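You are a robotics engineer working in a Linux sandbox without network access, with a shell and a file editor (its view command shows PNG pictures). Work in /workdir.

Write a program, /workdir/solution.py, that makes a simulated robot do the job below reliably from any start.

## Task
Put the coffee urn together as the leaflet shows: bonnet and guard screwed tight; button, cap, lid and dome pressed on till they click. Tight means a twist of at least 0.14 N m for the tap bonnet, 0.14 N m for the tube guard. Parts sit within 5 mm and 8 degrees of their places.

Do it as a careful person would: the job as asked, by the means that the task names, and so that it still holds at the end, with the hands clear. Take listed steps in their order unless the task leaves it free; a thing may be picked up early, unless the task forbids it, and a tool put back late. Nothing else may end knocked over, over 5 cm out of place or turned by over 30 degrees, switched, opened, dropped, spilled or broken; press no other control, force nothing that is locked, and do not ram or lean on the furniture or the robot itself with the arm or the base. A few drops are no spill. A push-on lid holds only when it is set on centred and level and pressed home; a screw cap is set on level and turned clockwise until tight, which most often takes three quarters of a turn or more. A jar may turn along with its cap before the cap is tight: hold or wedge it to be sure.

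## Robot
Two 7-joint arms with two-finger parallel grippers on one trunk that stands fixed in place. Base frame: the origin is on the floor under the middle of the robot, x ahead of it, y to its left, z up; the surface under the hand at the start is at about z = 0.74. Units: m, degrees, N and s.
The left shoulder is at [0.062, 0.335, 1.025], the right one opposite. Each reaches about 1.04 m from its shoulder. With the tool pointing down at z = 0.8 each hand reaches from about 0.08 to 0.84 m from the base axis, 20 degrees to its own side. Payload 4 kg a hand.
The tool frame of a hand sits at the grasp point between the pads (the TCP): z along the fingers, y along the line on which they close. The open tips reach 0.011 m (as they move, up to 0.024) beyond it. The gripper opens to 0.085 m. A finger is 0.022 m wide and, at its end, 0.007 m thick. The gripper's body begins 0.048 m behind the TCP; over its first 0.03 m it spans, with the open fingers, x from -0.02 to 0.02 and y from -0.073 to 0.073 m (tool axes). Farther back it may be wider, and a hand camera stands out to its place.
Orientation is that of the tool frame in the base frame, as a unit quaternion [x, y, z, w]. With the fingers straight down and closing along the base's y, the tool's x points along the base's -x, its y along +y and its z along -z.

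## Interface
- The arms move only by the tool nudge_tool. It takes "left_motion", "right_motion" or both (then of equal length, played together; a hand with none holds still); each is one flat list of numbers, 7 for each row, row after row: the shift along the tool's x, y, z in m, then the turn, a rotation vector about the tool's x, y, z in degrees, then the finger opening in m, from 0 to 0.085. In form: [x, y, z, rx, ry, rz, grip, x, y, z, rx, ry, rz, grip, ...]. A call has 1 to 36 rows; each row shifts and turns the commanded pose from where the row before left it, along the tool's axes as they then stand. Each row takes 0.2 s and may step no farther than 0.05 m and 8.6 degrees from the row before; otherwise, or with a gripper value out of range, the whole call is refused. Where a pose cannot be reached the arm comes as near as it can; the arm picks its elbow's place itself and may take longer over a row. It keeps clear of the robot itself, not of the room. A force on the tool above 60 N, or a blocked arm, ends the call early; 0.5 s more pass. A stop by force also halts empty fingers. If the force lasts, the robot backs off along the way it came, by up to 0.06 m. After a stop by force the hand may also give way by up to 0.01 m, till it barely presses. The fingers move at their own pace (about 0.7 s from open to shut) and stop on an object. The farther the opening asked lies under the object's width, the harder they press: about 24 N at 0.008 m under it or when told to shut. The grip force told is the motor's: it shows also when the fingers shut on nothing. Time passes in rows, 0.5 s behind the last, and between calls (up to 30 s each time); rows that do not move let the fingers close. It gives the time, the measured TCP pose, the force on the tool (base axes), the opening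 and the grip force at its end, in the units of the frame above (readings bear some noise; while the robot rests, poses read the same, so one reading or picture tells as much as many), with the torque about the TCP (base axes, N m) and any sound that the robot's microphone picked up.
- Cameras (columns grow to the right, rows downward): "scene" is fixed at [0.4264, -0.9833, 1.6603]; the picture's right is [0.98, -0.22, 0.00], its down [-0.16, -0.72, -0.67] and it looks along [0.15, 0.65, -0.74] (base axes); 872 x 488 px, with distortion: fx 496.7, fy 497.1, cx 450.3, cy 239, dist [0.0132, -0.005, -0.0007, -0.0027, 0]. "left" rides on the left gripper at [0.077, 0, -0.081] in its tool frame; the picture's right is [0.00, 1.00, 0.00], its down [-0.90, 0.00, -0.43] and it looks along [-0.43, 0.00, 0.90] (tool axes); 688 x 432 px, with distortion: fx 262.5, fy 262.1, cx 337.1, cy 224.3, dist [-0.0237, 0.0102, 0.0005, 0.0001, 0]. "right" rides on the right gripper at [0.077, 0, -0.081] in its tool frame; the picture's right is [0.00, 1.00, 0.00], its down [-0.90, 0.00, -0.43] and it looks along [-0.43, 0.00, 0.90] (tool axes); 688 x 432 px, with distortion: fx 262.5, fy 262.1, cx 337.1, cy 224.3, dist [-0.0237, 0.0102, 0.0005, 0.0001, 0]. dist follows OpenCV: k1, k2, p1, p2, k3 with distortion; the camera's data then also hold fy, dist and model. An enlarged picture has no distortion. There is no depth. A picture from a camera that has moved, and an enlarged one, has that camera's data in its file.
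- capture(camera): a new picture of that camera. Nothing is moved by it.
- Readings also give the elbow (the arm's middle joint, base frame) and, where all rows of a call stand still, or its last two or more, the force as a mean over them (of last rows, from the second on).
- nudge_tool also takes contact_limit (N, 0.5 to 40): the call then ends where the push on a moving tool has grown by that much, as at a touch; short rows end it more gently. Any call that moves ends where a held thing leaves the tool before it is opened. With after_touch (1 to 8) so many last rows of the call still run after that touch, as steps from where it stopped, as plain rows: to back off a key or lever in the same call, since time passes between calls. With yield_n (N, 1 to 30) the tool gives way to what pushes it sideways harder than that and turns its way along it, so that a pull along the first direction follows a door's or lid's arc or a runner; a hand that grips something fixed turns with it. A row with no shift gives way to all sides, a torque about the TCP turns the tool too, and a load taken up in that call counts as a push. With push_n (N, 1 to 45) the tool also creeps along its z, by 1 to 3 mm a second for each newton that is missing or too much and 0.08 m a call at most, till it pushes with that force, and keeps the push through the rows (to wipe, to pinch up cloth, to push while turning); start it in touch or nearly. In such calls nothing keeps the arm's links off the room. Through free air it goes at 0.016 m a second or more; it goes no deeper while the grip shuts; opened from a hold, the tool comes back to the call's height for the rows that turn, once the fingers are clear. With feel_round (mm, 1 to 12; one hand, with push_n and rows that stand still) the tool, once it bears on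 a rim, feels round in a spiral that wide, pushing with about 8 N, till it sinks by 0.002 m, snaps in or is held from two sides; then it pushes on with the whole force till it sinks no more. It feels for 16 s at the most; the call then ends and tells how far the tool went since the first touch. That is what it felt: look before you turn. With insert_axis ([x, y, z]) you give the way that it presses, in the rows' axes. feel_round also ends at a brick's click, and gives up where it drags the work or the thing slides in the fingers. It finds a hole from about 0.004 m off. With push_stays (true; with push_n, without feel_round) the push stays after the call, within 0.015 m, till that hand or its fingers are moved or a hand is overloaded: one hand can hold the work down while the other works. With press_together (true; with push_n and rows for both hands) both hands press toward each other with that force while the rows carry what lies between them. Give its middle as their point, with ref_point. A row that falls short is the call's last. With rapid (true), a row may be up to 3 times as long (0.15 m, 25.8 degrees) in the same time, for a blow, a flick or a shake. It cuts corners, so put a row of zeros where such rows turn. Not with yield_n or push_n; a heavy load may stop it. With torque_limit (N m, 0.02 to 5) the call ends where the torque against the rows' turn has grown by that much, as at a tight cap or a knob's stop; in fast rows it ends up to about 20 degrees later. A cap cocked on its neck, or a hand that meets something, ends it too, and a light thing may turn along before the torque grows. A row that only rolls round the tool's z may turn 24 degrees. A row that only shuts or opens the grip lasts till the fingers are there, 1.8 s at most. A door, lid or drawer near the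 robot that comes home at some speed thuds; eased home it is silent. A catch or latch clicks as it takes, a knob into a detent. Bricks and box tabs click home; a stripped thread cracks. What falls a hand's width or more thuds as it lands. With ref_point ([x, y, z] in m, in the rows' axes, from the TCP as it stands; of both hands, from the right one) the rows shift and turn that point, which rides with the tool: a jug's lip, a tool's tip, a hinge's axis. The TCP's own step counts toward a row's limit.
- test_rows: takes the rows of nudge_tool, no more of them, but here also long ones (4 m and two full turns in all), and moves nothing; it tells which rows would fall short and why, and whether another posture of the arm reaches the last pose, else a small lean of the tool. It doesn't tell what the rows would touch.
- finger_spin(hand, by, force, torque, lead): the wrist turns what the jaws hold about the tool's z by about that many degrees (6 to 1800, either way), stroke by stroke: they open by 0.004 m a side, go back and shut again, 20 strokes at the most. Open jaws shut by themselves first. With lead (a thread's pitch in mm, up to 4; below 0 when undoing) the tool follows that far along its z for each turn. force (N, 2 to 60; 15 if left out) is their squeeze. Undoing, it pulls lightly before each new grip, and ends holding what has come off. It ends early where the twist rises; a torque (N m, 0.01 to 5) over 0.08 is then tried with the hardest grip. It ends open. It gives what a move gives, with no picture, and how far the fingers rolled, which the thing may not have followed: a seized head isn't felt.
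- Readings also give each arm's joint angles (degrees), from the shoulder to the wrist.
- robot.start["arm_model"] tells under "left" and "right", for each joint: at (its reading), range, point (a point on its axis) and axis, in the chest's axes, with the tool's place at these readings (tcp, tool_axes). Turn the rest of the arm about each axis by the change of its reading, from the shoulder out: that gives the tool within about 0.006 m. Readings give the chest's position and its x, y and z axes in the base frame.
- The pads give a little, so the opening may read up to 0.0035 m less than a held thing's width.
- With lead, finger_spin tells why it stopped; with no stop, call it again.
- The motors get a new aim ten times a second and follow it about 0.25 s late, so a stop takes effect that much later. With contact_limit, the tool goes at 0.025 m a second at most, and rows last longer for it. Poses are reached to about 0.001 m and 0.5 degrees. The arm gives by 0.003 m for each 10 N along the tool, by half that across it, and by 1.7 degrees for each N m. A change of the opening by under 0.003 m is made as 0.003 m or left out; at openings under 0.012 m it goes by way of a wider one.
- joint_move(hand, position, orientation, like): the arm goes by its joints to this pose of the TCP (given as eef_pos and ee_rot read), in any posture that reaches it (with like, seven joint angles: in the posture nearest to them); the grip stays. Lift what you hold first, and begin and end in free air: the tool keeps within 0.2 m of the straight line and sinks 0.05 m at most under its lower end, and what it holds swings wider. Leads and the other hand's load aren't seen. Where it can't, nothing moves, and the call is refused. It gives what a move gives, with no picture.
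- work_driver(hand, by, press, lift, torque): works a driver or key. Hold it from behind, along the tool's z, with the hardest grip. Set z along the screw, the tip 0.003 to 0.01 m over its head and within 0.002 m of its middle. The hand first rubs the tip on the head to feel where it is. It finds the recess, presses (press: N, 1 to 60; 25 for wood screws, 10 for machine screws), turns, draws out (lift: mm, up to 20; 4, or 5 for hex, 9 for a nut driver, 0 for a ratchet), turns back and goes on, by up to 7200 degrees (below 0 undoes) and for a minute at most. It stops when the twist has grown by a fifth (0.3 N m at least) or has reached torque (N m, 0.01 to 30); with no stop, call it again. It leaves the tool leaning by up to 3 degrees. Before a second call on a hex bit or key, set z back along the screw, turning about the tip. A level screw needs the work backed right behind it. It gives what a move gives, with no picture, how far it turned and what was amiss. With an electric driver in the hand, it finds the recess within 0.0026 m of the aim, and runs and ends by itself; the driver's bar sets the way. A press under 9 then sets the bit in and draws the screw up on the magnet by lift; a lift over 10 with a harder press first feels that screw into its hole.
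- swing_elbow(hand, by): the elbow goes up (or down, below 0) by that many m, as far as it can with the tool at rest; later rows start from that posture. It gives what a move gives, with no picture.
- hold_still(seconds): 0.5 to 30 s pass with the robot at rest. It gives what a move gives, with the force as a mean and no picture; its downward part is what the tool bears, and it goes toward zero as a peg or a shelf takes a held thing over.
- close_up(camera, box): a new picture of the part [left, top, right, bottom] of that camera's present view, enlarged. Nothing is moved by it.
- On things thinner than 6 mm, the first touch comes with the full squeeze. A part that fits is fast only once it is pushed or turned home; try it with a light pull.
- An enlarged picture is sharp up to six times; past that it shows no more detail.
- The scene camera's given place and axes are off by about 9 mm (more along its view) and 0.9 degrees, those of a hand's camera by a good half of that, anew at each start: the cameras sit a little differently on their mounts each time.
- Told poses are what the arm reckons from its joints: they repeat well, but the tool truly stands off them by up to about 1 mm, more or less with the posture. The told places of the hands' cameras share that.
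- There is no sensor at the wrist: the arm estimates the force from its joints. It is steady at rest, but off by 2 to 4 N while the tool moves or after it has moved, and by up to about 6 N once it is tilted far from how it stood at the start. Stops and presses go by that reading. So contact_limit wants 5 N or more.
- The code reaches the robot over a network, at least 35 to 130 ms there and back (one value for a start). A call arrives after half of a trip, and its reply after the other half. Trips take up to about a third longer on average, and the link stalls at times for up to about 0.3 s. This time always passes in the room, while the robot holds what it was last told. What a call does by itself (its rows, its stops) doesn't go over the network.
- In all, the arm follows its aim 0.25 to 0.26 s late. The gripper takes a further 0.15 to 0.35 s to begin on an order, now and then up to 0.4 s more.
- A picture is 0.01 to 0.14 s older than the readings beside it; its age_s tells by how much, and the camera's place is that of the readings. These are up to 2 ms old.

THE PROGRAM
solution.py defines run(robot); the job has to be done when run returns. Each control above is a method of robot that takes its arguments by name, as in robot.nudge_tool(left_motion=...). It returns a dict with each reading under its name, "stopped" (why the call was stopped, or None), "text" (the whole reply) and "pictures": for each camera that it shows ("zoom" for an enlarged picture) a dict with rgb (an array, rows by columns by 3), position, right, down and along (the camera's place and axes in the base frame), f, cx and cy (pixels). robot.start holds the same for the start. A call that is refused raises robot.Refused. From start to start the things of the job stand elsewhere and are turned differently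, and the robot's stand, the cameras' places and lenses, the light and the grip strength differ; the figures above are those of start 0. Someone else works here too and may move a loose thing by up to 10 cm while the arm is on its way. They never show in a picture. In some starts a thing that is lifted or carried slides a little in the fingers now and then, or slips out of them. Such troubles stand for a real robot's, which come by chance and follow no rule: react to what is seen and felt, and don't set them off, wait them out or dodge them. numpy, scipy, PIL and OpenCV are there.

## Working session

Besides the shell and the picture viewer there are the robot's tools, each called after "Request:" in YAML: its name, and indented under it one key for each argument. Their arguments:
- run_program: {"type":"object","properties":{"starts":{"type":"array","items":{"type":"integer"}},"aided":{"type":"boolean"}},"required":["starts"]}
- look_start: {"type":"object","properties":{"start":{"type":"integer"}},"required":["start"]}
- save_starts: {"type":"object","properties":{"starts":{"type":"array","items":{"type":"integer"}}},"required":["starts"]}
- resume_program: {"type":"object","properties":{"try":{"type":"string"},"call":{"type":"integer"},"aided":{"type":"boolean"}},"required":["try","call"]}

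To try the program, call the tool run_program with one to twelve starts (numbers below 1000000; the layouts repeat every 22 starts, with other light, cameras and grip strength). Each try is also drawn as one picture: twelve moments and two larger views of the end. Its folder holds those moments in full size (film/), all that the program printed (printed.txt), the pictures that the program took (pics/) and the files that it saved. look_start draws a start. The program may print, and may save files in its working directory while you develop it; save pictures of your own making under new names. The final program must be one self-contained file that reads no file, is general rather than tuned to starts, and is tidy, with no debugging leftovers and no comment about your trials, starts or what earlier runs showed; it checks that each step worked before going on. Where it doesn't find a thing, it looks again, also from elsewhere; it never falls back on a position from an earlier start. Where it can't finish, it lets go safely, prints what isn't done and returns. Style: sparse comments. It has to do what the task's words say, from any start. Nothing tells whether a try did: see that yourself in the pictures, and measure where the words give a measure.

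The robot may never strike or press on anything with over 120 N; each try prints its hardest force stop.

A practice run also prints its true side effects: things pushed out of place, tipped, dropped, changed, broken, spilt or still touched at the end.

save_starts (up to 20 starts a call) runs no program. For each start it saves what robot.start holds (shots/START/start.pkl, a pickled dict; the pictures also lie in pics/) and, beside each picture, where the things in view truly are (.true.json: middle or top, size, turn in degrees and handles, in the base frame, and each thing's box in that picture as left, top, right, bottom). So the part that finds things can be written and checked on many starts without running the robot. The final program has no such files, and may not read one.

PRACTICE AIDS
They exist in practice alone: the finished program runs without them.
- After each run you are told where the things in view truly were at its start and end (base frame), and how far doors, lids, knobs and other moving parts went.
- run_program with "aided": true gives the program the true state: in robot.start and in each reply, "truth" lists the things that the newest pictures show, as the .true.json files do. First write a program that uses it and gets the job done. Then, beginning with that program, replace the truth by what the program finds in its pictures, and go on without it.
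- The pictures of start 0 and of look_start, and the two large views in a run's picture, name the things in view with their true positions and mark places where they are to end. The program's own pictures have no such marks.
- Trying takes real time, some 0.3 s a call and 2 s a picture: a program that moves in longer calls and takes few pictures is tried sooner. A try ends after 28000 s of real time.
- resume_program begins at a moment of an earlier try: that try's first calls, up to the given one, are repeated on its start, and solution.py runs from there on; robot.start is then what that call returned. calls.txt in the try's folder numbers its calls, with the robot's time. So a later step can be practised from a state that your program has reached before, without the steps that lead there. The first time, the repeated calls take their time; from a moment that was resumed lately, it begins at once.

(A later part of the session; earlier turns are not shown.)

```bash
cd /workdir && cat src/d_arm.py src/e_plan.py
```

```text
# ---------------------------------------------------------------- the arms

class Arm:
    """One arm with its camera. pose is measured and aim is commanded; load is a held part in the tool frame."""

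    def __init__(self, robot, side):
        self.robot, self.side, self.sign = robot, side, 1 if side == 'left' else -1
        self.shoulder = np.array([0.062, 0.335 * self.sign, 1.025])
        self.park = np.array([0.43, 0.375 * self.sign - 0.045, 1.12, 0, 0])
        self.mount, self.calibrated = np.zeros(6), False
        self.opening, self.part, self.load, self.clicked = 0.085, None, None, False
        self.read(robot.start)
        self.aim, self.aim_axes = self.pose, self.axes
        self.lens = self.lens_of(robot.capture(camera=side)['pictures'][side])
        self.lens.update(position=(self.lens['position'] - self.position) @ self.axes,
                         axes=self.axes.T @ self.lens['axes'])

    def call(self, control, **arguments):
        reply = getattr(self.robot, control)(**arguments)
        self.read(reply)
        self.clicked |= re.search(r'heard:.*(snap|click)', reply['text']) is not None
        return reply

    def read(self, reply):
        self.position, self.force, self.torque, self.elbow, self.width, self.joints = (
            np.array(reply[f'{self.side}_{name}'])
            for name in ('eef_pos', 'wrist_force', 'torque', 'elbow', 'gripper_width', 'joint angles'))
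        self.axes = Rotation.from_quat(reply[f'{self.side}_ee_rot']).as_matrix()
        wound = bearing(self.position - self.shoulder) - self.sign * self.joints[6]
        yaw = wound + wrap(bearing(self.axes[:, 1]) + 90 - wound)
        self.pose = np.r_[self.position, yaw, np.degrees(np.arctan2(self.axes[2, 0], -self.axes[2, 2]))]

    def high_elbow(self, wrists):
        span, along = norm(wrists - self.shoulder)[..., None], unit(wrists - self.shoulder)
        out = np.minimum((span ** 2 + UPPER_ARM ** 2 - FOREARM ** 2) / (2 * span), UPPER_ARM)
        return self.shoulder + along * out + unit(UP - along * along[..., 2:]) * np.sqrt(UPPER_ARM ** 2 - out ** 2)

    def strain(self, poses):
        """How near each pose is to the arm's limits: up to 0 is easy, 1 is at the limit."""
        _, side, along = np.moveaxis(frames(poses), -1, 0)
        wrists = poses[..., :3] - along * WRIST
        forearm, azimuth = unit(wrists - self.high_elbow(wrists)), bearing(wrists - self.shoulder)
        hinge = unit(np.cross(along, forearm))
        bend = np.degrees(np.arccos((forearm * along).sum(-1)))
        twist = np.degrees(np.arctan2((np.cross(side, hinge) * along).sum(-1), (side * hinge).sum(-1)))
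        twist = poses[..., 3] - azimuth + wrap(twist - poses[..., 3] + azimuth)
        span, out = norm(wrists - self.shoulder), norm((wrists - self.shoulder)[..., :2])
        return np.maximum.reduce([(span - 0.66) / 0.058, (0.37 - out) / 0.1, (bend - 95) / 13, (45 - bend) / 25,
                                  (np.abs(twist) - 110) / 40, (np.abs(azimuth) - 60) / 30])

    def follow(self, poses, **options):
        """Moves the aim through the poses; tells whether nothing stopped it."""
        for first in range(0, len(poses), 36):
            path = np.vstack([self.aim, poses[first:first + 36]])
            axes = np.concatenate([[self.aim_axes], frames(path[1:])])
            shifts = np.einsum('ni,nij->nj', np.diff(path[:, :3], axis=0), axes[:-1])
            turns = Rotation.from_matrix(axes[:-1].transpose(0, 2, 1) @ axes[1:]).as_rotvec(degrees=True)
            rows = np.c_[shifts, turns, np.full(len(shifts), self.opening)].ravel().tolist()
            stopped = self.call('nudge_tool', **{f'{self.side}_motion': rows}, **options)['stopped']
            if stopped and 'contact_limit' not in options:
                self.aim, self.aim_axes = self.pose, self.axes
                return False
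            if stopped:
                path = np.vstack([np.linspace(a, b, 20) for a, b in zip(path, path[1:])])
                path = path[[norm((path - self.pose) * [1, 1, 1, 0.003, 0.003]).argmin()]]
            self.aim, self.aim_axes = path[-1], frames(path[-1])
            if stopped:
                return False
        return True

    def go(self, pose, step=0.02, **options):
        return self.follow(between(self.aim, pose, step, 7), **options)

    def reaim(self):
        """In free air the tool stands at its aim, so a gap between them is an error of bookkeeping."""
        if norm(self.aim[:3] - self.position) > 2 * MM or np.abs(self.aim_axes - self.axes).max() > 0.012:
            self.aim, self.aim_axes = self.pose, self.axes

    def settle(self, pose, within=0.4 * MM):
        """Goes exactly to a pose close by. The arm ignores tiny steps, so each trim comes with a hop."""
        point = self.load.base if self.load else UP * FINGERTIP
        if norm(pose - self.aim) > 1e-6:
            self.follow(np.vstack([between(self.aim, shifted(pose, UP * GAP), 0.012, 7), pose]))
        for _ in range(4):
            miss = pose[:3] + frames(pose) @ point - self.position - self.axes @ point
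            if norm(miss * [1, 1, 0.4]) < within:
                return
            if norm(self.force) > 15:
                break
            self.aim = shifted(self.aim, -miss * (0.6 if norm(miss) < 1.2 * MM else 1))
            self.follow(np.vstack([between(self.aim, shifted(pose, UP * GAP), 0.012, 7), pose]))
        if norm(miss) > 2 * MM:
            raise Setback(f'the {self.side} hand falls short of its place')

    def rise(self, by, step=0.012, **options):
        return self.go(shifted(self.aim, UP * by), step, **options)

    def sink(self, by, step=0.002, force=6):
        """Feels its way down; tells whether it got there untouched."""
        return by <= 0 or self.rise(-by, step, contact_limit=force)

    def grip(self, opening):
        self.opening = float(np.clip(opening, 0, 0.085))
        self.call('nudge_tool', **{f'{self.side}_motion': [0] * 6 + [self.opening]})

    def lift_elbow(self):
        sag = float(self.high_elbow(self.position - self.axes[:, 2] * WRIST)[2] - self.elbow[2])
        if sag > 0.015:
            with suppress(self.robot.Refused):
                self.call('swing_elbow', hand=self.side, by=min(sag + 0.02, 0.3))

    def untangle(self):
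        """With the second joint bent backward, the first works against its stop; high up, this swaps them round."""
        if self.joints[1] < 0 and self.position[2] > TABLE + 0.3:
            like = np.r_[wrap(self.joints[:3] * [1, -1, 1] + [180, 0, 180]), self.joints[3:]]
            with suppress(self.robot.Refused):
                self.call('joint_move', hand=self.side, position=self.position.tolist(), like=like.tolist(),
                          orientation=Rotation.from_matrix(self.axes).as_quat().tolist())
                self.aim, self.aim_axes = self.pose, self.axes

    @property
    def holding(self):
        return self.width > self.opening + 2 * MM

    def hold(self, thing):
        self.load = Thing(thing.shape, (thing.base - self.position) @ self.axes, thing.axis @ self.axes)

    def carried(self, pose=None):
        position, axes = (self.position, self.axes) if pose is None else (pose[:3], frames(pose))
        return Thing(self.load.shape, position + axes @ self.load.base, axes @ self.load.axis)

    def placing(self, place, yaws):
        """The poses, one for each yaw, that bring the load to a thing's place."""
        yaws, pitch = np.atleast_1d(yaws), np.degrees(np.arctan2(self.load.axis[0], -self.load.axis[2]))
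        poses = np.c_[np.zeros((len(yaws), 3)), yaws, wrap(pitch - stance(place, yaws))]
        poses[:, :3] = place.base - frames(poses) @ self.load.base
        return poses

    @staticmethod
    def lens_of(picture):
        axes = Rotation.from_matrix(np.array([picture[k] for k in ('right', 'down', 'along')]).T).as_matrix()
        return dict(position=np.array(picture['position']), axes=axes, size=picture['rgb'].shape[1::-1],
                    f=picture['f'], cx=picture['cx'], cy=picture['cy'])

    def prospect(self, pose):
        axes = frames(pose)
        lens = dict(self.lens, position=pose[:3] + axes @ self.lens['position'], axes=axes @ self.lens['axes'])
        return View(self, lens, pose[:3], axes, self.width)

    def bearings(self, thing):
        """The hand's yaws that suit a grip on the thing."""
        azimuth = bearing(thing.centre - self.shoulder)
        along = wrap(bearing(thing.axis) + np.array([0, 180]) - azimuth)
        return azimuth + (along if thing.lies else np.arange(-150, 151, 15))

    def photograph(self, things=(), margin=0.012):
        """A picture, enlarged to the things if there are any."""
        middle = half = size = np.array(self.lens['size']) / 2
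        if things:
            view = self.prospect(self.pose)
            spots = view.project(np.vstack([thing.hull() for thing in things]))
            need = np.ptp(spots, axis=0) / 2 + margin / view.scale(things[0].centre)
            half = size * np.clip((need / size).max(), 1 / 6, 1)
            middle = np.clip((spots.min(0) + spots.max(0)) / 2, half, 2 * size - half)
        box = np.clip(np.r_[middle - half, middle + half], 0, np.tile(2 * size, 2))
        picture = self.robot.close_up(camera=self.side, box=box.tolist())['pictures']['zoom']
        return View(self, self.lens_of(picture), self.position, self.axes, self.width, picture['rgb'])


# ---------------------------------------------------------------- planning

class Bench:
    """What is known of the table and the things on it, and the moves that this leaves open."""

    def __init__(self, robot):
        self.arms, self.parts = [Arm(robot, 'left'), Arm(robot, 'right')], parts_list()
        self.area = np.array([0.3, 1.0, -0.7, 0.48])
        self.foot = self.yaw = self.leaflet = self.holder = None
        self.mounts, self.trim = {name: Thing(shape, UP * TABLE) for name, shape in MOUNTS.items()}, []
        self.random = np.random.default_rng(1)

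    def site(self, name, height=TABLE):
        return np.r_[(self.foot + heading(self.yaw) * SITES[name])[:2], height]

    def berth(self, part, height):
        return Thing(part.shape, self.site(part.site, height))

    def set_urn(self, foot, yaw):
        self.foot, self.yaw = np.r_[foot[:2], TABLE], yaw
        ahead = heading(yaw)
        self.mounts = {name: Thing(shape, self.site(name)) for name, shape in MOUNTS.items()}
        self.trim = [Thing(PIPE, self.foot + ahead * 0.07 + UP * 0.087, ahead),
                     *(Thing(HANDLE, self.foot + heading(yaw + side) * 0.08) for side in (-90, 90))]
        for part in self.parts:
            if part.fitted:
                part.base, part.axis = self.site(part.site, part.base[2]), UP

    def stack(self, site):
        return [self.mounts[site]] + [part for part in self.parts if part.fitted and part.site == site]

    def solids(self, *without):
        things = [*self.mounts.values(), *self.trim] if self.foot is not None else []
        things += [self.holder] * (self.holder is not None) + [part for part in self.parts if part.base is not None]
        return [thing for thing in things if not any(thing is other for other in without)]

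    def inset(self, points):
        """How far inside the table's edges each point lies."""
        x, y = points[..., 0], points[..., 1]
        return np.minimum.reduce([x - self.area[0], self.area[1] - x, y - self.area[2], self.area[3] - y])

    def clearance(self, arm, poses, opening, load=None, without=None, caution=1.0):
        """For each pose, the gap that the hand and its load keep to everything else."""
        own = hand_points(round(float(opening), 3))
        margin = np.interp(-own[:, 2], [0, 0.06, 0.17], [0, 0.005, 0.015]) * caution
        if load:
            skin = load.base + load.shape.surface(200)[0] @ axes_along(load.axis).T
            own, margin = np.vstack([own, skin]), np.r_[margin, np.zeros(len(skin))]
        points = (np.float32(poses[:, None, :3]) + np.float32(own) @ np.float32(frames(poses)).mT).reshape(-1, 3)
        x, y, z = points.T.copy()
        gaps = np.minimum.reduce([0.6 * (z - TABLE), self.area[1] - x, self.area[3] - y])
        other = self.arms[arm is self.arms[0]]
        for thing in filter(None, [*self.solids(without), self.leaflet,
                                   Thing(PARKED_HAND, other.park[:3] - UP * 0.03)]):
            (cx, cy, cz), reach = thing.centre.tolist(), float(thing.extent) + 0.04
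            near = np.flatnonzero((np.abs(x - cx) < reach) & (np.abs(y - cy) < reach) & (z < cz + reach))
            gaps[near] = np.minimum(gaps[near], thing.distance(points[near]))
        return np.minimum((gaps.reshape(len(poses), len(own)) - margin).min(1), 0.04)

    def headroom(self, arm, poses):
        """The clearance in transit, which also keeps a load over the table and off the open urn."""
        gaps = self.clearance(arm, poses, max(arm.opening, arm.width), arm.load)
        if arm.load:
            centres = poses[:, :3] + frames(poses) @ arm.load.centre
            gaps = np.minimum(gaps, self.inset(centres) + 0.02)
            if arm.part.site != 'well':
                gaps = np.minimum(gaps, norm((centres - self.foot)[:, :2]) - 0.07)
        return gaps

    def route(self, arm, goal):
        """Waypoints to the goal: the shortest free way through a random map of poses."""
        ends = np.array([arm.pose, goal])
        room, strain = self.headroom(arm, ends), max(1, arm.strain(ends).max() + 0.1)

        def free(poses):
            away = norm(poses[:, None, :3] - ends[:, :3])
            need = np.minimum((room - 0.0015 - 0.2 * np.abs(room) + 0.2 * np.maximum(away - 0.02, 0)).min(1), 0.023)
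            return (arm.strain(poses) < strain) & (self.headroom(arm, poses) > need)

        if free(between(*ends, 0.012, 5)).all():
            return [goal]
        for count in (200, 600):
            nodes = ends[0] + self.random.uniform(0, 1, (count, 1)) * (ends[1] - ends[0])
            nodes += self.random.normal(0, 1, nodes.shape) * [0.09, 0.09, 0, 30, 12] * (count / 200) ** 0.4
            nodes[:, 2] = self.random.uniform(TABLE + 0.1, TABLE + 0.42, count)
            nodes = np.vstack([*(shifted(ends, UP * h) for h in (0.03, 0.06, 0.1, 0.16, 0.24)), nodes])
            nodes = np.vstack([ends, nodes[(np.abs(nodes[:, 4]) < 60) & free(nodes)]])
            apart = nodes[:, None] - nodes
            lengths, checked = np.hypot(norm(apart[..., :3]), norm(apart[..., 3:]) / 250) + 0.02, set()
            for _ in range(count * 2):
                total, before = dijkstra(lengths, indices=1, return_predecessors=True)
                if np.isinf(total[0]):
                    break
                path = [0]
                while path[-1] != 1:
                    path.append(before[path[-1]])
                for a, b in set(zip(path, path[1:])) - checked:
                    if not free(between(nodes[a], nodes[b], 0.012, 5)).all():
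                        lengths[a, b] = lengths[b, a] = 0
                        break
                    checked.add((a, b))
                else:
                    return nodes[path[1:]]
        raise Setback(f'the {arm.side} hand finds no free way')

    def descents(self, arm, poses, rise, opening, **options):
        """The cost of coming down on each pose from this far above; infinite where that fails."""
        rise = np.broadcast_to(rise, len(poses))[:, None] * [0, 0, 1, 0, 0]
        strain = np.maximum(arm.strain(poses), arm.strain(poses + rise))
        gaps = np.where((strain < 1) & (poses[:, 4] > -52) & (poses[:, 4] < 64), 0.04, 0)
        for share in (0, 0.3, 0.65, 1):
            ok = gaps > 1.2 * MM
            gaps[ok] = np.minimum(gaps[ok], self.clearance(arm, (poses + rise * share)[ok], opening, **options))
        twist = poses[:, 3] - bearing(poses[:, :3] - arm.shoulder)
        cost = (np.where(poses[:, 4] > 0, poses[:, 4] / 35, poses[:, 4] / 25) ** 2 + (twist / 170) ** 2
                + 1.5 * np.maximum(strain, 0) ** 2 + 2 * np.exp(-gaps / 0.004)
                + (np.maximum(-arm.sign * poses[:, 1] - 0.05, 0) / 0.12) ** 2)
        return np.where(gaps > 1.2 * MM, cost, np.inf)

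    def grasps(self, arm, part, thing, rise=None):
        """For each pitch of the part in the hand, the best (cost, pose) to grip it in the thing's place."""
        poses = grid([0], [0], [0], arm.bearings(thing), np.arange(-50, 61, 10))
        pitches = wrap(poses[:, 4] + np.round(stance(thing, poses[:, 3]), -1))
        poses = part.gripping(thing, poses)
        rise = self.hover_height(thing, poses) if rise is None else rise
        costs = self.descents(arm, poses, rise, part.width + 0.012, without=part) + 3 * (np.abs(pitches) > 90)
        costs += self.random.uniform(0, 0.4 * max(part.setbacks - 1, 0), len(costs))  # vary what keeps failing
        order = np.argsort(-costs)
        return {int(pitches[i]): (costs[i], poses[i]) for i in order if np.isfinite(costs[i])}

    def odd_grasp(self, part):
        """The best (arm, pose, opening) to grip the part at any angle and place, with thin margins; or None."""
        best = np.inf, None
        for arm, spare in product(self.arms, (0.010, 0.018)):
            yaws, tilts, shares = self.random.uniform([-150, -50, 0.15], [150, 60, 0.85], (1200, 3)).T
            poses = np.c_[np.zeros((len(yaws), 3)), bearing(part.centre - arm.shoulder) + yaws, tilts]
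            poses = pinching(part.base + np.outer(shares, part.axis) * part.shape.height, poses)
            costs = self.descents(arm, poses, self.hover_height(part, poses), part.width + spare, caution=0.35)
            costs += 2 * np.abs(shares - 0.5) + np.abs(frames(poses)[..., 1] @ part.axis)
            best = min(best, (costs.min(), (arm, poses[costs.argmin()], part.width + spare)), key=lambda o: o[0])
        return best[1]

    @staticmethod
    def hover_height(thing, poses):
        tips = poses[..., 2] - FINGERTIP * np.cos(np.radians(poses[..., 4]))
        return np.maximum(thing.hull()[:, 2].max() + 0.025 - tips, 0.04)

    def free_spots(self, part):
        """Places on the table, handy for the arms, with room for the part."""
        cells = grid(np.arange(*self.area[:2], 0.02), np.arange(*self.area[2:], 0.02), [TABLE + 0.01])
        room = self.inset(cells) - 0.02
        for thing in self.solids(part):
            room = np.minimum(room, norm((cells - thing.centre)[:, :2]) - thing.shape.radius
                              - thing.lies * thing.shape.height / 2)
        room = np.minimum(room, self.leaflet.distance(cells)) - max(part.shape.radius, part.shape.height / 3)
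        spans = np.array([norm((cells - arm.shoulder)[:, :2]) for arm in self.arms])
        merit = np.minimum(room, 0.06) * 4 - np.abs(spans - 0.48).min(0) - 0.2 * spans.max(0)
        merit[room < 0.015] = -np.inf
        found = []
        while len(found) < 5 and np.isfinite(merit.max()):
            found.append(cells[merit.argmax()] - UP * 0.01)
            merit[norm(cells - found[-1]) < 0.1] = -np.inf
        return found

    def rests(self, part, lying):
        """Ways for the part to stand, or also to lie, at the free spots."""
        poses = [(0, 0)] * part.stands + list(product(range(0, 360, 45), part.leans[1:2])) * bool(lying)
        return [resting(part.shape, spot, *pose) for spot in self.free_spots(part) for pose in poses]

    def plan(self, part):
        """The first carry of the cheapest way to the urn: arm, grip pose, the place to set down and its pose."""
        places = [part, self.berth(part, part.release)]
        rises = [None, part.clear + 0.015 - part.release]
        options = []
        for relay in (False, True):
            places += self.rests(part, part.lean > 45) if relay else []
            options += [{(arm, pitch): option for arm in self.arms
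                         for pitch, option in self.grasps(arm, part, place, (rises + [None])[min(i, 2)]).items()}
                        for i, place in enumerate(places) if i >= len(options)]
            costs, carries = np.zeros((len(places),) * 2), {}
            for (i, here), (j, there) in product(enumerate(options), repeat=2):
                common = [key for key in here if key in there]
                if common and i != j:
                    key = carries[i, j] = min(common, key=lambda k: here[k][0] + there[k][0])
                    costs[i, j] = 2 + here[key][0] + there[key][0] * (1.5 + there[key][0] if j == 1 else 1)
            total, before = dijkstra(costs.T, indices=1, return_predecessors=True)
            if total[0] < (np.inf if relay else 6):
                stop, key = before[0], carries[0, before[0]]
                return key[0], options[0][key][1], places[stop] if stop > 1 else None, options[stop][key][1]
        raise Cramped(f'no hand can bring the {part.name} to the urn')

    def lay_by(self, arm):
        """The easiest place on the table for the load as it is held, and the pose for it."""
        options = []
        for place in self.rests(arm.part, True):
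            poses = arm.placing(place, arm.bearings(place))
            costs = self.descents(arm, poses, 0.04, arm.part.width + 0.010) + 3 * place.lies
            options.append((costs.min(), place, poses[costs.argmin()]))
        cost, place, pose = min(options, key=lambda option: option[0], default=(np.inf, None, None))
        if np.isinf(cost):
            raise Setback(f'there is no room to put the {arm.part.name} down')
        return place, pose

    def approach(self, arm, yaw):
        """The best pose, near this yaw, for the load to hang over its site."""
        part, twists = arm.part, np.arange(-90, 91, 7.5)
        poses, rise = arm.placing(self.berth(part, part.release), yaw + twists), part.clear + 0.015 - part.release
        costs = self.descents(arm, poses, rise, part.width + 0.010) + np.abs(twists) / 400
        if np.isinf(costs.min()):
            raise Setback(f'the hand has no room to fit the {part.name}')
        return shifted(poses[costs.argmin()], UP * rise)

    def lowest(self, arm, part, yaw):
        """How low the load can be brought at its site with room left for the hand."""
        for height in np.arange(part.seat, part.release, 0.004):
            pose = arm.placing(self.berth(part, height), yaw)
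            if self.clearance(arm, pose, part.width + 0.010)[0] > GAP:
                return height
        return part.release

    def sweep(self, part, start, end, tilt):
        """Poses that grip a part on its thread, from one yaw to another."""
        yaws = np.linspace(start, end, int(abs(end - start) / 7.51) + 2)
        return part.gripping(self.berth(part, part.seat + GAP), grid([0], [0], [0], yaws, [tilt]))

    def stroke(self, part):
        """The arm, first yaw, last yaw and tilt of the best clockwise stroke for screwing a part."""
        best = 0, None
        for arm, tilt in product(self.arms, range(0, 50, 5)):
            azimuth = bearing(self.site(part.site) - arm.shoulder)
            poses = self.sweep(part, azimuth + 142.5, azimuth - 142.5, tilt)
            costs = self.descents(arm, poses, 0.03, part.width + 0.012, without=part)
            for run in np.split(np.arange(len(poses)), np.flatnonzero(np.isinf(costs))):
                run = run[np.isfinite(costs[run])]
                if len(run) > 26:
                    run = run[np.convolve(costs[run], np.ones(26), 'valid').argmin():][:26]
                merit = len(run) / (1 + costs[run].mean()) if len(run) > 4 else 0
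                if merit > best[0]:
                    best = merit, (arm, *poses[run[[0, -1]], 3], tilt)
        if not best[0]:
            raise Setback(f'no hand has room to turn the {part.name}')
        return best[1]

    def leeway(self):
        """The shortest of the strokes that the screwed parts allow."""
        try:
            return min(start - end for _, start, end, _ in (self.stroke(p) for p in self.parts if p.finish == 'screw'))
        except Setback:
            return 0

    def handier_place(self):
        """A small shift and turn of the urn that leaves more room for screwing."""
        foot, yaw, best = self.foot, self.yaw, (self.leeway(), None)
        loose = np.vstack([thing.hull() for thing in self.solids(*self.mounts.values(), *self.trim)])
        for arm, pull, swing in product(self.arms, (0.015, 0.03), (0, -10, 10, -20, 20)):
            pull = unit((arm.shoulder - foot) * [1, 1, 0]) * pull
            self.set_urn(foot + pull, yaw + swing)
            if min(mount.distance(loose).min() for mount in self.mounts.values()) > 0.012:
                merit = min(self.leeway(), 90) - norm(pull) * 300 - abs(swing) / 2
                best = max(best, (merit, (pull, swing)), key=lambda option: option[0])
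        self.set_urn(foot, yaw)
        if best[1] is None:
            raise Setback('there is no handier place for the urn')
        return best[1]

    def viewpoint(self, arm, things, poses, costs):
        """Of the poses, the free one that shows most of the things for its cost."""
        free = (arm.strain(poses) < 1) & (self.headroom(arm, poses) > 0.006)
        best, others = (-np.inf, None), self.solids(*things)
        for index in np.flatnonzero(free)[np.argsort(costs[free])][:40]:
            if 1 - costs[index] > best[0]:
                load = [arm.carried(poses[index])] if arm.load else []
                share = arm.prospect(poses[index]).outline(things, others + load, 3)[2]
                best = max(best, (share - costs[index], poses[index]), key=lambda option: option[0])
        if best[1] is None:
            raise Setback(f'the {arm.side} hand finds no place to look from')
        return best[1]
```

```bash
cd /workdir && cat src/f_job.py
```

```text
# ---------------------------------------------------------------- the job

LOOKOUTS = {'left': [(0.50, 0.08, 1.06, -90, 0), (0.62, 0.02, 1.08, -30, 28), (0.66, 0.25, 1.08, -10, 28),
                     (0.50, 0.25, 1.06, 90, 0)],
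            'right': [(0.50, -0.55, 1.06, -90, 0), (0.66, -0.50, 1.08, 0, 28), (0.66, -0.20, 1.08, 15, 28),
                      (0.50, -0.28, 1.06, 90, 0)]}
THREAD_PITCH, THREAD_LENGTH = 1.5 * MM, 3 * 360
TIGHT = 0.2  # N m, with a margin for the coarse torque reading


class Job(Bench):
    urn_lost, least_stroke = False, 60

    # ------------------------------------------------------------ moving

    def drive(self, arm, goal):
        arm.untangle()
        arm.reaim()
        if self.clearance(arm, arm.pose[None], arm.width, arm.load, caution=0)[0] < MM:
            arm.rise(0.03, 0.005)
        for waypoint in self.route(arm, goal):
            for stage in between(arm.aim, waypoint, 0.4, 50):
                arrived = arm.go(stage, 0.025 if arm.load else 0.04) and norm(stage[:3] - arm.position) < 0.012
                self.check_grip(arm)
                arm.lift_elbow()
                arm.reaim()
                if not arrived:
                    raise Setback(f'the {arm.side} hand was held up on its way')

    def travel(self, arm, goal):
        other = self.arms[arm is self.arms[0]]
        if norm(other.position - other.park[:3]) > 0.02:
            self.drive(other, other.park)
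        self.drive(arm, goal)

    def go_look(self, arm, things, pose):
        """Brings the camera, from near this pose, to where it sees the things."""
        back, side, up = grid([0, 0.015, 0.03, 0.05, 0.08, 0.11], [0, -0.03, 0.03], [0, 0.02, 0.05]).T
        shifts = np.outer(side, heading(pose[3] + 90)) - np.outer(back, heading(pose[3])) + np.outer(up, UP)
        poses = pose + np.c_[shifts, np.zeros((len(shifts), 2))]
        self.travel(arm, self.viewpoint(arm, things, poses, 4 * norm(shifts) + 2 * np.abs(side)))

    @staticmethod
    def check_grip(arm):
        if arm.load and not arm.holding:
            arm.part.lose(arm.carried().centre, fallen=True)
            arm.load = None
            arm.grip(arm.part.width + 0.010)
            raise Setback(f'the {arm.part.name} slipped out of the fingers')

    # ------------------------------------------------------------ finding

    def look_round(self, vary=True):
        views = [arm.photograph() for arm in self.arms]
        for arm in self.arms:
            for pose in LOOKOUTS[arm.side]:
                with suppress(Setback):
                    self.travel(arm, pose + vary * self.random.uniform(-1, 1, 5) * [0.04, 0.04, 0, 20, 0])
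                    views.append(arm.photograph())
        return views

    def spot_urn(self, views):
        foot = find_urn(views, self.area, 'steel' if len(self.stack('well')) > 3 else 'black')
        self.set_urn(foot, tap_bearing(views, foot, {site: self.stack(site)[-1] for site in ('socket', 'tap')}))
        self.urn_lost = False

    def spot(self, part, views, area, slack=0.0015):
        """Takes the part to be where the views show it best, if they do."""
        part.base, known = None, [*self.solids(part, self.holder), self.leaflet]
        top = self.area + [0, -0.05, 0.012, -0.012]
        guesses = scan(views, part, np.clip(area, top[[0, 0, 2, 2]], top[[1, 1, 3, 3]]), slack, known)
        if guesses and guesses[0][0] > 0.035 * 0.8 ** len(part.missed_at[1:]):
            part.base, part.axis = guesses[0][1].base, guesses[0][1].axis
            if not part.stands and not part.lies:
                self.holder = Thing(HOLDER, np.r_[part.base[:2], TABLE])
        return part.base is not None

    def mask(self, views):
        large = [thing for thing in self.solids() if thing.shape.radius > 0.05]
        for view, thing in product(views, filter(None, [*large, self.leaflet])):
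            view.cover(thing.hull())

    def survey(self):
        views = self.look_round(vary=self.foot is not None)
        self.area, self.leaflet = find_table(views), None
        self.spot_urn(views)
        self.mask(views)
        self.leaflet = find_leaflet(views, self.area)
        parts = {part.name: part for part in self.parts}
        for names, slack in ((('spreader', 'lid', 'basket', 'button', 'dome', 'cap'), 0.007),
                             (('sleeve', 'bonnet', 'sight tube', 'stem', 'guard', 'plunger'), 0.0015)):
            self.mask(views)
            for part in map(parts.get, names):
                self.spot(part, views, self.area, slack)
            calibrate(self.arms, views, [part for part in self.parts if part.base is not None and part.lean < 45])

    def look_near(self, place):
        arm, target = min(self.arms, key=lambda arm: norm(place - arm.shoulder)), np.r_[place[:2], TABLE]
        views, azimuth = [], bearing(place - arm.shoulder)
        for twist in (-70, 0, 70):
            poses = grid([0], [0], [0], azimuth + twist + np.array([0, -20, 20]), [10, 25, 40])
            poses[:, :3] = target - frames(poses) @ (arm.lens['position'] + 0.36 * unit(np.array([-0.2, 0, 1])))
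            with suppress(Setback):
                self.travel(arm, self.viewpoint(arm, [Thing(HOLDER, target)], poses, np.abs(poses[:, 4] - 20) / 100))
                views.append(arm.photograph())
        return views

    def search(self, part):
        """Looks for a part on its site or round it, where it was last seen, and then all over the table."""
        site = self.site(part.site)
        if part.missed_at and norm((part.missed_at[-1] - site)[:2]) < 0.07:
            arm = min(self.arms, key=lambda arm: norm(arm.position - site))
            need = 0.56 if part.name in ('plunger', 'dome') else 0.43  # these two resemble their empty fittings
            seen = self.inspect(arm, part, np.arange(part.seat, part.meet + GAP, 0.004), need)
            if seen and seen.base[2] > part.seat - 0.0025:
                part.fitted, part.fallen = part.finish == 'set' and seen.base[2] < part.seat + 0.005, False
                part.base, part.axis = np.r_[site[:2], part.seat] if part.fitted else seen.base, UP
                return
        near = [np.repeat(part.missed_at[-1][:2], 2) + [-0.16, 0.16] * 2] if len(part.missed_at) % 2 else []
        for area in [*near, self.area]:
            views = self.look_round() if area is self.area else self.look_near(part.missed_at[-1])
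            self.mask(views)
            for part.fallen in sorted({part.fallen, True}) if views else ():
                if self.spot(part, views, area):
                    return
        raise Setback(f'the {part.name} is not to be seen')

    def locate(self, arm, part):
        """Measures the place of a loose part from close by."""
        reach = 0.011 + part.shape.radius / 3
        view, others = arm.photograph([part], reach + 0.01), self.solids(part)
        spot = np.r_[part.centre[:2], part.base[2] - part.shape.rest(part.lean)]
        freedom, fits = play(0.005, 0.0008, 0.004 / part.extent), []
        for lean in part.leans:
            yaws = np.arange(0, 360, 0.13 / part.extent) if lean % 180 else [0]
            fits.append(best_fit(view, [resting(part.shape, spot, yaw, lean) for yaw in yaws], freedom, others, reach))
        seen, quality = max(fits, key=lambda result: support(view, *result, others))
        if support(view, seen, quality, others) < 2:
            part.lose(part.centre)
            raise Setback(f'the {part.name} is not where it was')
        part.base, part.axis = np.r_[seen.base[:2], spot[2] + part.shape.rest(seen.lean)], seen.axis

    def sight(self, arm, site):
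        """Measures where a site of the urn is."""
        stack, load = self.stack(site), [arm.carried()] if arm.load else []
        view = arm.photograph(stack, 0.015)
        moved, quality = fit(view, stack, play(0.004, 0.0015), self.solids(*stack) + load, 0.012)
        if quality < 0.25:
            self.urn_lost = True
            raise Setback('the urn is not where it was')
        place = moved[0].base
        yaw = self.yaw + wrap(bearing(place - self.foot) - self.yaw) if SITES[site] else self.yaw
        self.set_urn(place - heading(yaw) * SITES[site], yaw)

    def measure_load(self, arm):
        """Measures how the load sits between the pads, where it may have slid or pivoted."""
        (x, y, z), held, others = arm.axes.T, arm.carried(), self.solids()
        freedom = [np.r_[x * 1.5 * MM, 0, 0, 0], np.r_[y * 0.8 * MM, 0, 0, 0], np.r_[z * MM, 0, 0, 0],
                   np.r_[0, 0, 0, y * 0.04], np.r_[0, 0, 0, x * 0.006]]
        view, pivot = arm.photograph([held], 0.012), arm.position + z * (FINGERTIP - 0.008)
        sways = (0, -0.02, 0.02, -0.04, 0.04) if held.shape.height > 0.06 else (0,)
        seen, quality = best_fit(view, [held.turned(pivot, y * sway) for sway in sways], freedom, others, 0.004, pivot)
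        pitches = np.arange(-0.5, 0.51, 0.05) if quality < 0.45 else [0]
        guesses = [held.turned(pivot, y * pitch, -UP * slide * MM) for pitch, slide in grid(pitches, range(-2, 9, 2))]
        slid, better = best_fit(view, guesses, freedom, others, 0.006, pivot)
        if support(view, slid, better - 0.06, others) > support(view, seen, quality, others):
            seen, quality = slid, better
        if quality < 0.25:
            raise Setback(f'the {arm.part.name} has shifted in the fingers')
        arm.hold(seen)

    def inspect(self, arm, part, heights, need=0.3):
        """Looks at the part's site, from up to three sides, for the part near one of these heights."""
        berths, pose = [self.berth(part, height) for height in heights], shifted(arm.pose, UP * 0.005)
        for twist in (0, 50, -50):
            with suppress(Setback):
                self.go_look(arm, berths[:1], pose + [0, 0, 0.02 * abs(twist) / 50, twist, 0])
                view = arm.photograph(berths, 0.015)
                seen, quality = best_fit(view, berths, play(0.002, 0.002), self.solids(part), 0.005)
                if quality > need and norm((seen.base - berths[0].base)[:2]) < 0.005:
                    return seen
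        return None

    # ------------------------------------------------------------ handling

    def pick(self, part):
        """Takes the part up; returns the arm, and the place and pose where it is to go next."""
        for _ in range(4):
            arm, pose, place, aim = self.plan(part)
            arm.opening, before = part.width + 0.012, part.copy()
            self.go_look(arm, [part], shifted(pose, UP * self.hover_height(part, pose)))
            self.locate(arm, part)
            if norm(part.base - before.base) < 0.008 and part.axis @ before.axis > 0.97:
                pose[3] += wrap(bearing(part.axis) - bearing(before.axis)) * part.lies
                pose = part.gripping(part, pose)
                height = self.hover_height(part, pose)
                if np.isfinite(self.descents(arm, pose[None], height, arm.opening, without=part)[0]):
                    break
        else:
            raise Setback(f'no grip on the {part.name} is free')
        self.seize(arm, part, pose, height)
        self.take_up(arm, part, height)
        arm.load.base[1] = arm.load.axis[1] = 0
        return arm, place, aim

    def seize(self, arm, part, pose, height, squarely=True):
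        opening = arm.opening
        self.travel(arm, shifted(pose, UP * height))
        arm.settle(shifted(pose, UP * height), 0.6 * MM)
        if not arm.sink(height, 0.005):
            arm.rise(pose[2] + height - arm.position[2])
            raise Setback(f'the fingers met something above the {part.name}')
        arm.settle(pose, 0.8 * MM)
        arm.grip((part.width - 0.009) * squarely)
        if not arm.holding or squarely and abs(arm.width - part.width) > 0.005:
            arm.grip(opening)
            arm.rise(height)
            raise Setback(f'the fingers missed the {part.name}')

    def take_up(self, arm, part, height):
        arm.hold(part)
        arm.part, part.base, part.fallen, part.missed_at = part, None, False, []
        arm.rise(height)
        self.check_grip(arm)

    def make_room(self, wanted):
        """Moves a part that is hard to get at, or else the tallest one beside it, out into the open."""
        nook = wanted.centre
        near = [part for part in self.parts if part.base is not None and not part.fitted
                and (part.stands or part.lies) and norm(part.centre - nook) < 0.17]
        for part in sorted(near, key=lambda part: (part is not wanted, -part.centre[2])):
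            if grasp := self.odd_grasp(part):
                break
        else:
            wanted.lose(nook)
            raise Setback(f'no hand can get at the {wanted.name}')
        (arm, pose, arm.opening), before = grasp, part.centre
        height = self.hover_height(part, pose)
        self.go_look(arm, [part], shifted(pose, UP * height))
        self.locate(arm, part)
        pose = shifted(pose, (part.centre - before) * [1, 1, 0])
        goals = np.array([swung(pose, part.centre, (spot - part.centre) * [1, 1, 0], degrees)
                          for spot in self.free_spots(part) if norm(spot - nook) > 0.14 - 0.08 * (part is wanted)
                          for degrees in range(-90, 91, 30)]).reshape(-1, 5)
        costs = self.descents(arm, goals, height, arm.opening, without=part)
        if norm(part.centre - before) > 0.008 or not np.isfinite(costs).any():
            raise Setback(f'the {part.name} cannot be moved as planned')
        self.seize(arm, part, pose, height, squarely=False)
        self.take_up(arm, part, height)
        self.travel(arm, shifted(goals[costs.argmin()], UP * 0.03))
        self.touch_down(arm, arm.carried(goals[costs.argmin()]))
        part.fallen = True

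    def haul_urn(self):
        """Drags the urn by its tap to where the hands have room for screwing."""
        self.least_stroke = 1
        pull, swing = self.handier_place()
        options = [(*option, arm) for arm in self.arms
                   for option in self.grasps(arm, TAP_GRIP, self.mounts['tap']).values()]
        if not options:
            raise Setback('the tap is out of reach')
        _, pose, arm = min(options, key=lambda option: option[0])
        arm.opening = TAP_GRIP.width + 0.012
        self.go_look(arm, self.stack('tap'), shifted(pose, UP * 0.045))
        self.sight(arm, 'tap')
        self.seize(arm, TAP_GRIP, TAP_GRIP.gripping(self.mounts['tap'], pose), 0.04)
        arm.follow(np.array([swung(arm.aim, self.foot, pull * share, swing * share) for share in np.arange(25) / 24]))
        arm.grip(TAP_GRIP.width + 0.012)
        arm.rise(0.045)
        self.set_urn(self.foot + pull, self.yaw + swing)
        self.urn_lost = True

    def let_go(self, arm):
        part, held = arm.part, arm.carried()
        arm.grip(arm.width + 0.0105)
        arm.load = None
        tips = arm.position[2] - FINGERTIP
        arm.rise(max(self.hover_height(held, arm.pose), part.fitted * (part.clear + 0.02 - tips)))

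    def touch_down(self, arm, place):
        """Lowers the load the last three centimetres to its place on the table."""
        arm.sink(0.024, 0.005)
        arm.sink(0.015, 0.0015)
        arm.rise(1.2 * MM)
        self.check_grip(arm)
        arm.part.base, arm.part.axis = np.r_[arm.carried().base[:2], place.base[2]], place.axis
        self.let_go(arm)

    def set_down(self, arm, place, aim):
        """Puts the load on the table."""
        self.travel(arm, shifted(arm.placing(place, aim[3])[0], UP * 0.035))
        with suppress(Setback):
            self.measure_load(arm)
        arm.settle(shifted(arm.placing(place, aim[3])[0], UP * 0.03), MM)
        self.touch_down(arm, place)

    def insert(self, arm, part, yaw):
        """Lowers the load into its fitting, feeling round for the way in where it meets a rim."""
        for radius, slide in np.array([(0.7, 0), (1.3, 2), (2, 4), (3, 4)]) * MM:
            over = self.approach(arm, yaw)
            self.go_look(arm, self.stack(part.site), over)
            self.measure_load(arm)
            self.sight(arm, part.site)
            over = self.approach(arm, over[3])
            self.travel(arm, over)
            yaw, height, bottom = over[3], part.clear + GAP, self.lowest(arm, part, over[3])
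            offsets = [np.zeros(3)] * 2 + list(heading(yaw + np.array([0, 180, 60, 240, 120, 300])) * radius)
            while offsets:
                arm.settle(shifted(arm.placing(self.berth(part, height), yaw)[0], offsets[0]))
                early = height > part.meet + 2 * GAP
                goal = part.meet + GAP if early else bottom - GAP * (bottom == part.seat)
                free = arm.sink(height - goal, 0.004 if early else 0.0015)
                self.check_grip(arm)
                height = arm.carried().base[2]
                if height < min(part.entered + slide, part.meet - 1.5 * MM):
                    return
                if not free:
                    offsets.pop(0)
                    height += GAP
                    arm.rise(GAP)
            arm.rise(over[2] - arm.position[2], 0.005)
        raise Setback(f'the {part.name} does not go in')

    def press(self, arm, part):
        """Presses till it clicks; out on the pipe also inward, or the urn would tip."""
        inward = -heading(self.yaw) * 0.7 * max(SITES[part.site] - 0.06, 0) / (part.seat - TABLE)
        while not arm.clicked:
            if arm.force[2] > 42 or arm.carried().base[2] < part.seat - 0.005:
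                raise Setback(f'the {part.name} does not click')
            arm.go(shifted(arm.aim, (inward - UP) * 1.2 * MM))

    def twist(self, arm, part, start, end, tilt, torque=0.4):
        """Swings the open fingers to one yaw, grips, and turns to the other or this torque; tells how far it got."""
        poses = self.sweep(part, arm.aim[3], start, tilt)
        arm.follow(poses[1:])
        arm.settle(poses[-1], MM)
        arm.grip(part.width - 0.009)
        if not arm.holding:
            raise Setback(f'the fingers missed the {part.name}')
        poses = self.sweep(part, start, end, tilt)[1:]
        poses[:, 2] -= THREAD_PITCH * (start - poses[:, 3]) / 360 + 0.7 * MM
        arm.follow(poses, torque_limit=torque)
        arm.grip(part.width + 0.010)
        return start - arm.aim[3]

    def tighten(self, part):
        """Runs the part down its thread in long strokes, and makes it tight in short ones.

        Fingers that slip on a tight part drag the urn, least of all when they close across the pipe.
        """
        arm, start, end, tilt = self.stroke(part)
        arm.opening = part.width + 0.012
        self.go_look(arm, self.stack(part.site), shifted(self.sweep(part, start, end, tilt)[0], UP * 0.04))
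        self.sight(arm, part.site)
        above = shifted(self.sweep(part, start, end, tilt)[0], UP * 0.03)
        self.travel(arm, above)
        arm.settle(above)
        try:
            if not arm.sink(0.03, 0.005):
                raise Setback(f'the fingers met something above the {part.name}')
            stalls = 0
            while part.thread > 35 and stalls < 3:
                gain = self.twist(arm, part, start, max(end, start - part.thread + 30), tilt)
                part.thread, stalls = part.thread - gain, (stalls + 1) * (gain < 25)
                part.base[2] = part.seat + THREAD_PITCH * part.thread / 360
            yaws = np.linspace(start - 15, end + 15, 40)
            across = yaws[np.abs(heading(yaws) @ heading(self.yaw)).argmax()]
            for _ in range(3):
                self.twist(arm, part, across + 15, across - 15, tilt)
            if all(self.twist(arm, part, across + 15, across - 15, tilt, TIGHT) > 25 for _ in range(8)):
                raise Setback(f'the {part.name} does not come tight')
        finally:
            arm.grip(part.width + 0.010)
            arm.rise(above[2] - arm.position[2])
        self.go_look(arm, self.stack(part.site), arm.pose)
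        self.sight(arm, part.site)
        seen = self.inspect(arm, part, [part.seat])
        if seen is None or seen.base[2] > part.seat + 0.0045:
            part.thread = 360
            raise Setback(f'the {part.name} is not seen to be screwed down')
        part.base[2] = part.seat

    def attach(self, arm, part, yaw):
        """Fits the load, lets it go and looks whether it sits."""
        arm.clicked = False
        self.insert(arm, part, yaw)
        if part.finish == 'press':
            self.press(arm, part)
        height = arm.carried().base[2] if part.finish == 'screw' else part.seat
        part.base, part.axis, part.fitted, part.thread = self.site(part.site, height), UP, True, THREAD_LENGTH
        self.let_go(arm)
        seen = self.inspect(arm, part, [height])
        if seen is None:
            part.lose(part.centre, fallen=True)
            raise Setback(f'the {part.name} is not to be seen in its place')
        if seen.base[2] > height + 0.005:
            part.base, part.fitted = seen.base, False
            raise Setback(f'the {part.name} sits too high')

    def lift_clear(self, part):
        """Draws a hand, and any load, up out of the part's site."""
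        for arm in self.arms:
            low = arm.carried().base if arm.load else arm.position + arm.axes[:, 2] * FINGERTIP - UP * part.hold
            if norm((low - self.site(part.site))[:2]) < 0.015:
                arm.go(shifted(arm.pose, UP * max(0, part.clear + 0.015 - low[2])), 0.005)

    def advance(self, part):
        """Takes the next step that the part needs."""
        arm = next((arm for arm in self.arms if arm.load), None)
        if self.urn_lost:
            self.spot_urn(self.look_round())
        elif arm and (arm.part is not part or part.stands and part.setbacks % 2 == 0):
            self.set_down(arm, *self.lay_by(arm))
        elif arm:
            self.attach(arm, part, arm.pose[3])
        elif part.base is None:
            self.search(part)
        elif len(self.stack('tap')) == 1 and self.leeway() < self.least_stroke:
            self.haul_urn()
        elif not part.fitted:
            try:
                arm, place, aim = self.pick(part)
            except Cramped:
                return self.make_room(part)
            if place:
                self.set_down(arm, place, aim)
            else:
                self.attach(arm, part, aim[3])
        else:
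            if part.finish == 'screw':
                self.tighten(part)
            part.done = True

    def install(self, part):
        for _ in range(30):
            try:
                self.advance(part)
            except Setback as setback:
                print(f'Trying again: {setback}.')
                part.setbacks += 1
                self.lift_clear(part)
            if part.done:
                return
            if part.setbacks > 11:
                break
        raise Setback(f'the {part.name} could not be fitted')

    def prepare(self):
        for _ in range(3):
            try:
                return self.survey()
            except Setback as setback:
                print(f'Looking again: {setback}.')
        raise Setback('the things on the table could not be made out')

    def withdraw(self):
        for arm in self.arms:
            if arm.load:
                with suppress(Setback):
                    self.set_down(arm, *self.lay_by(arm))
            if arm.load:
                arm.sink(0.4, 0.005)
                self.let_go(arm)
        for arm in self.arms:
            with suppress(Setback):
                self.drive(arm, arm.park)


def run(robot):
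    job = Job(robot)
    try:
        job.prepare()
        for part in job.parts:
            job.install(part)
    except (Setback, robot.Refused) as setback:
        print(f'Stopping: {setback}.')
    job.withdraw()
    undone = [part.name for part in job.parts if not part.done]
    print(f'Not done: {", ".join(undone)}.' if undone else 'The urn is together.')
```

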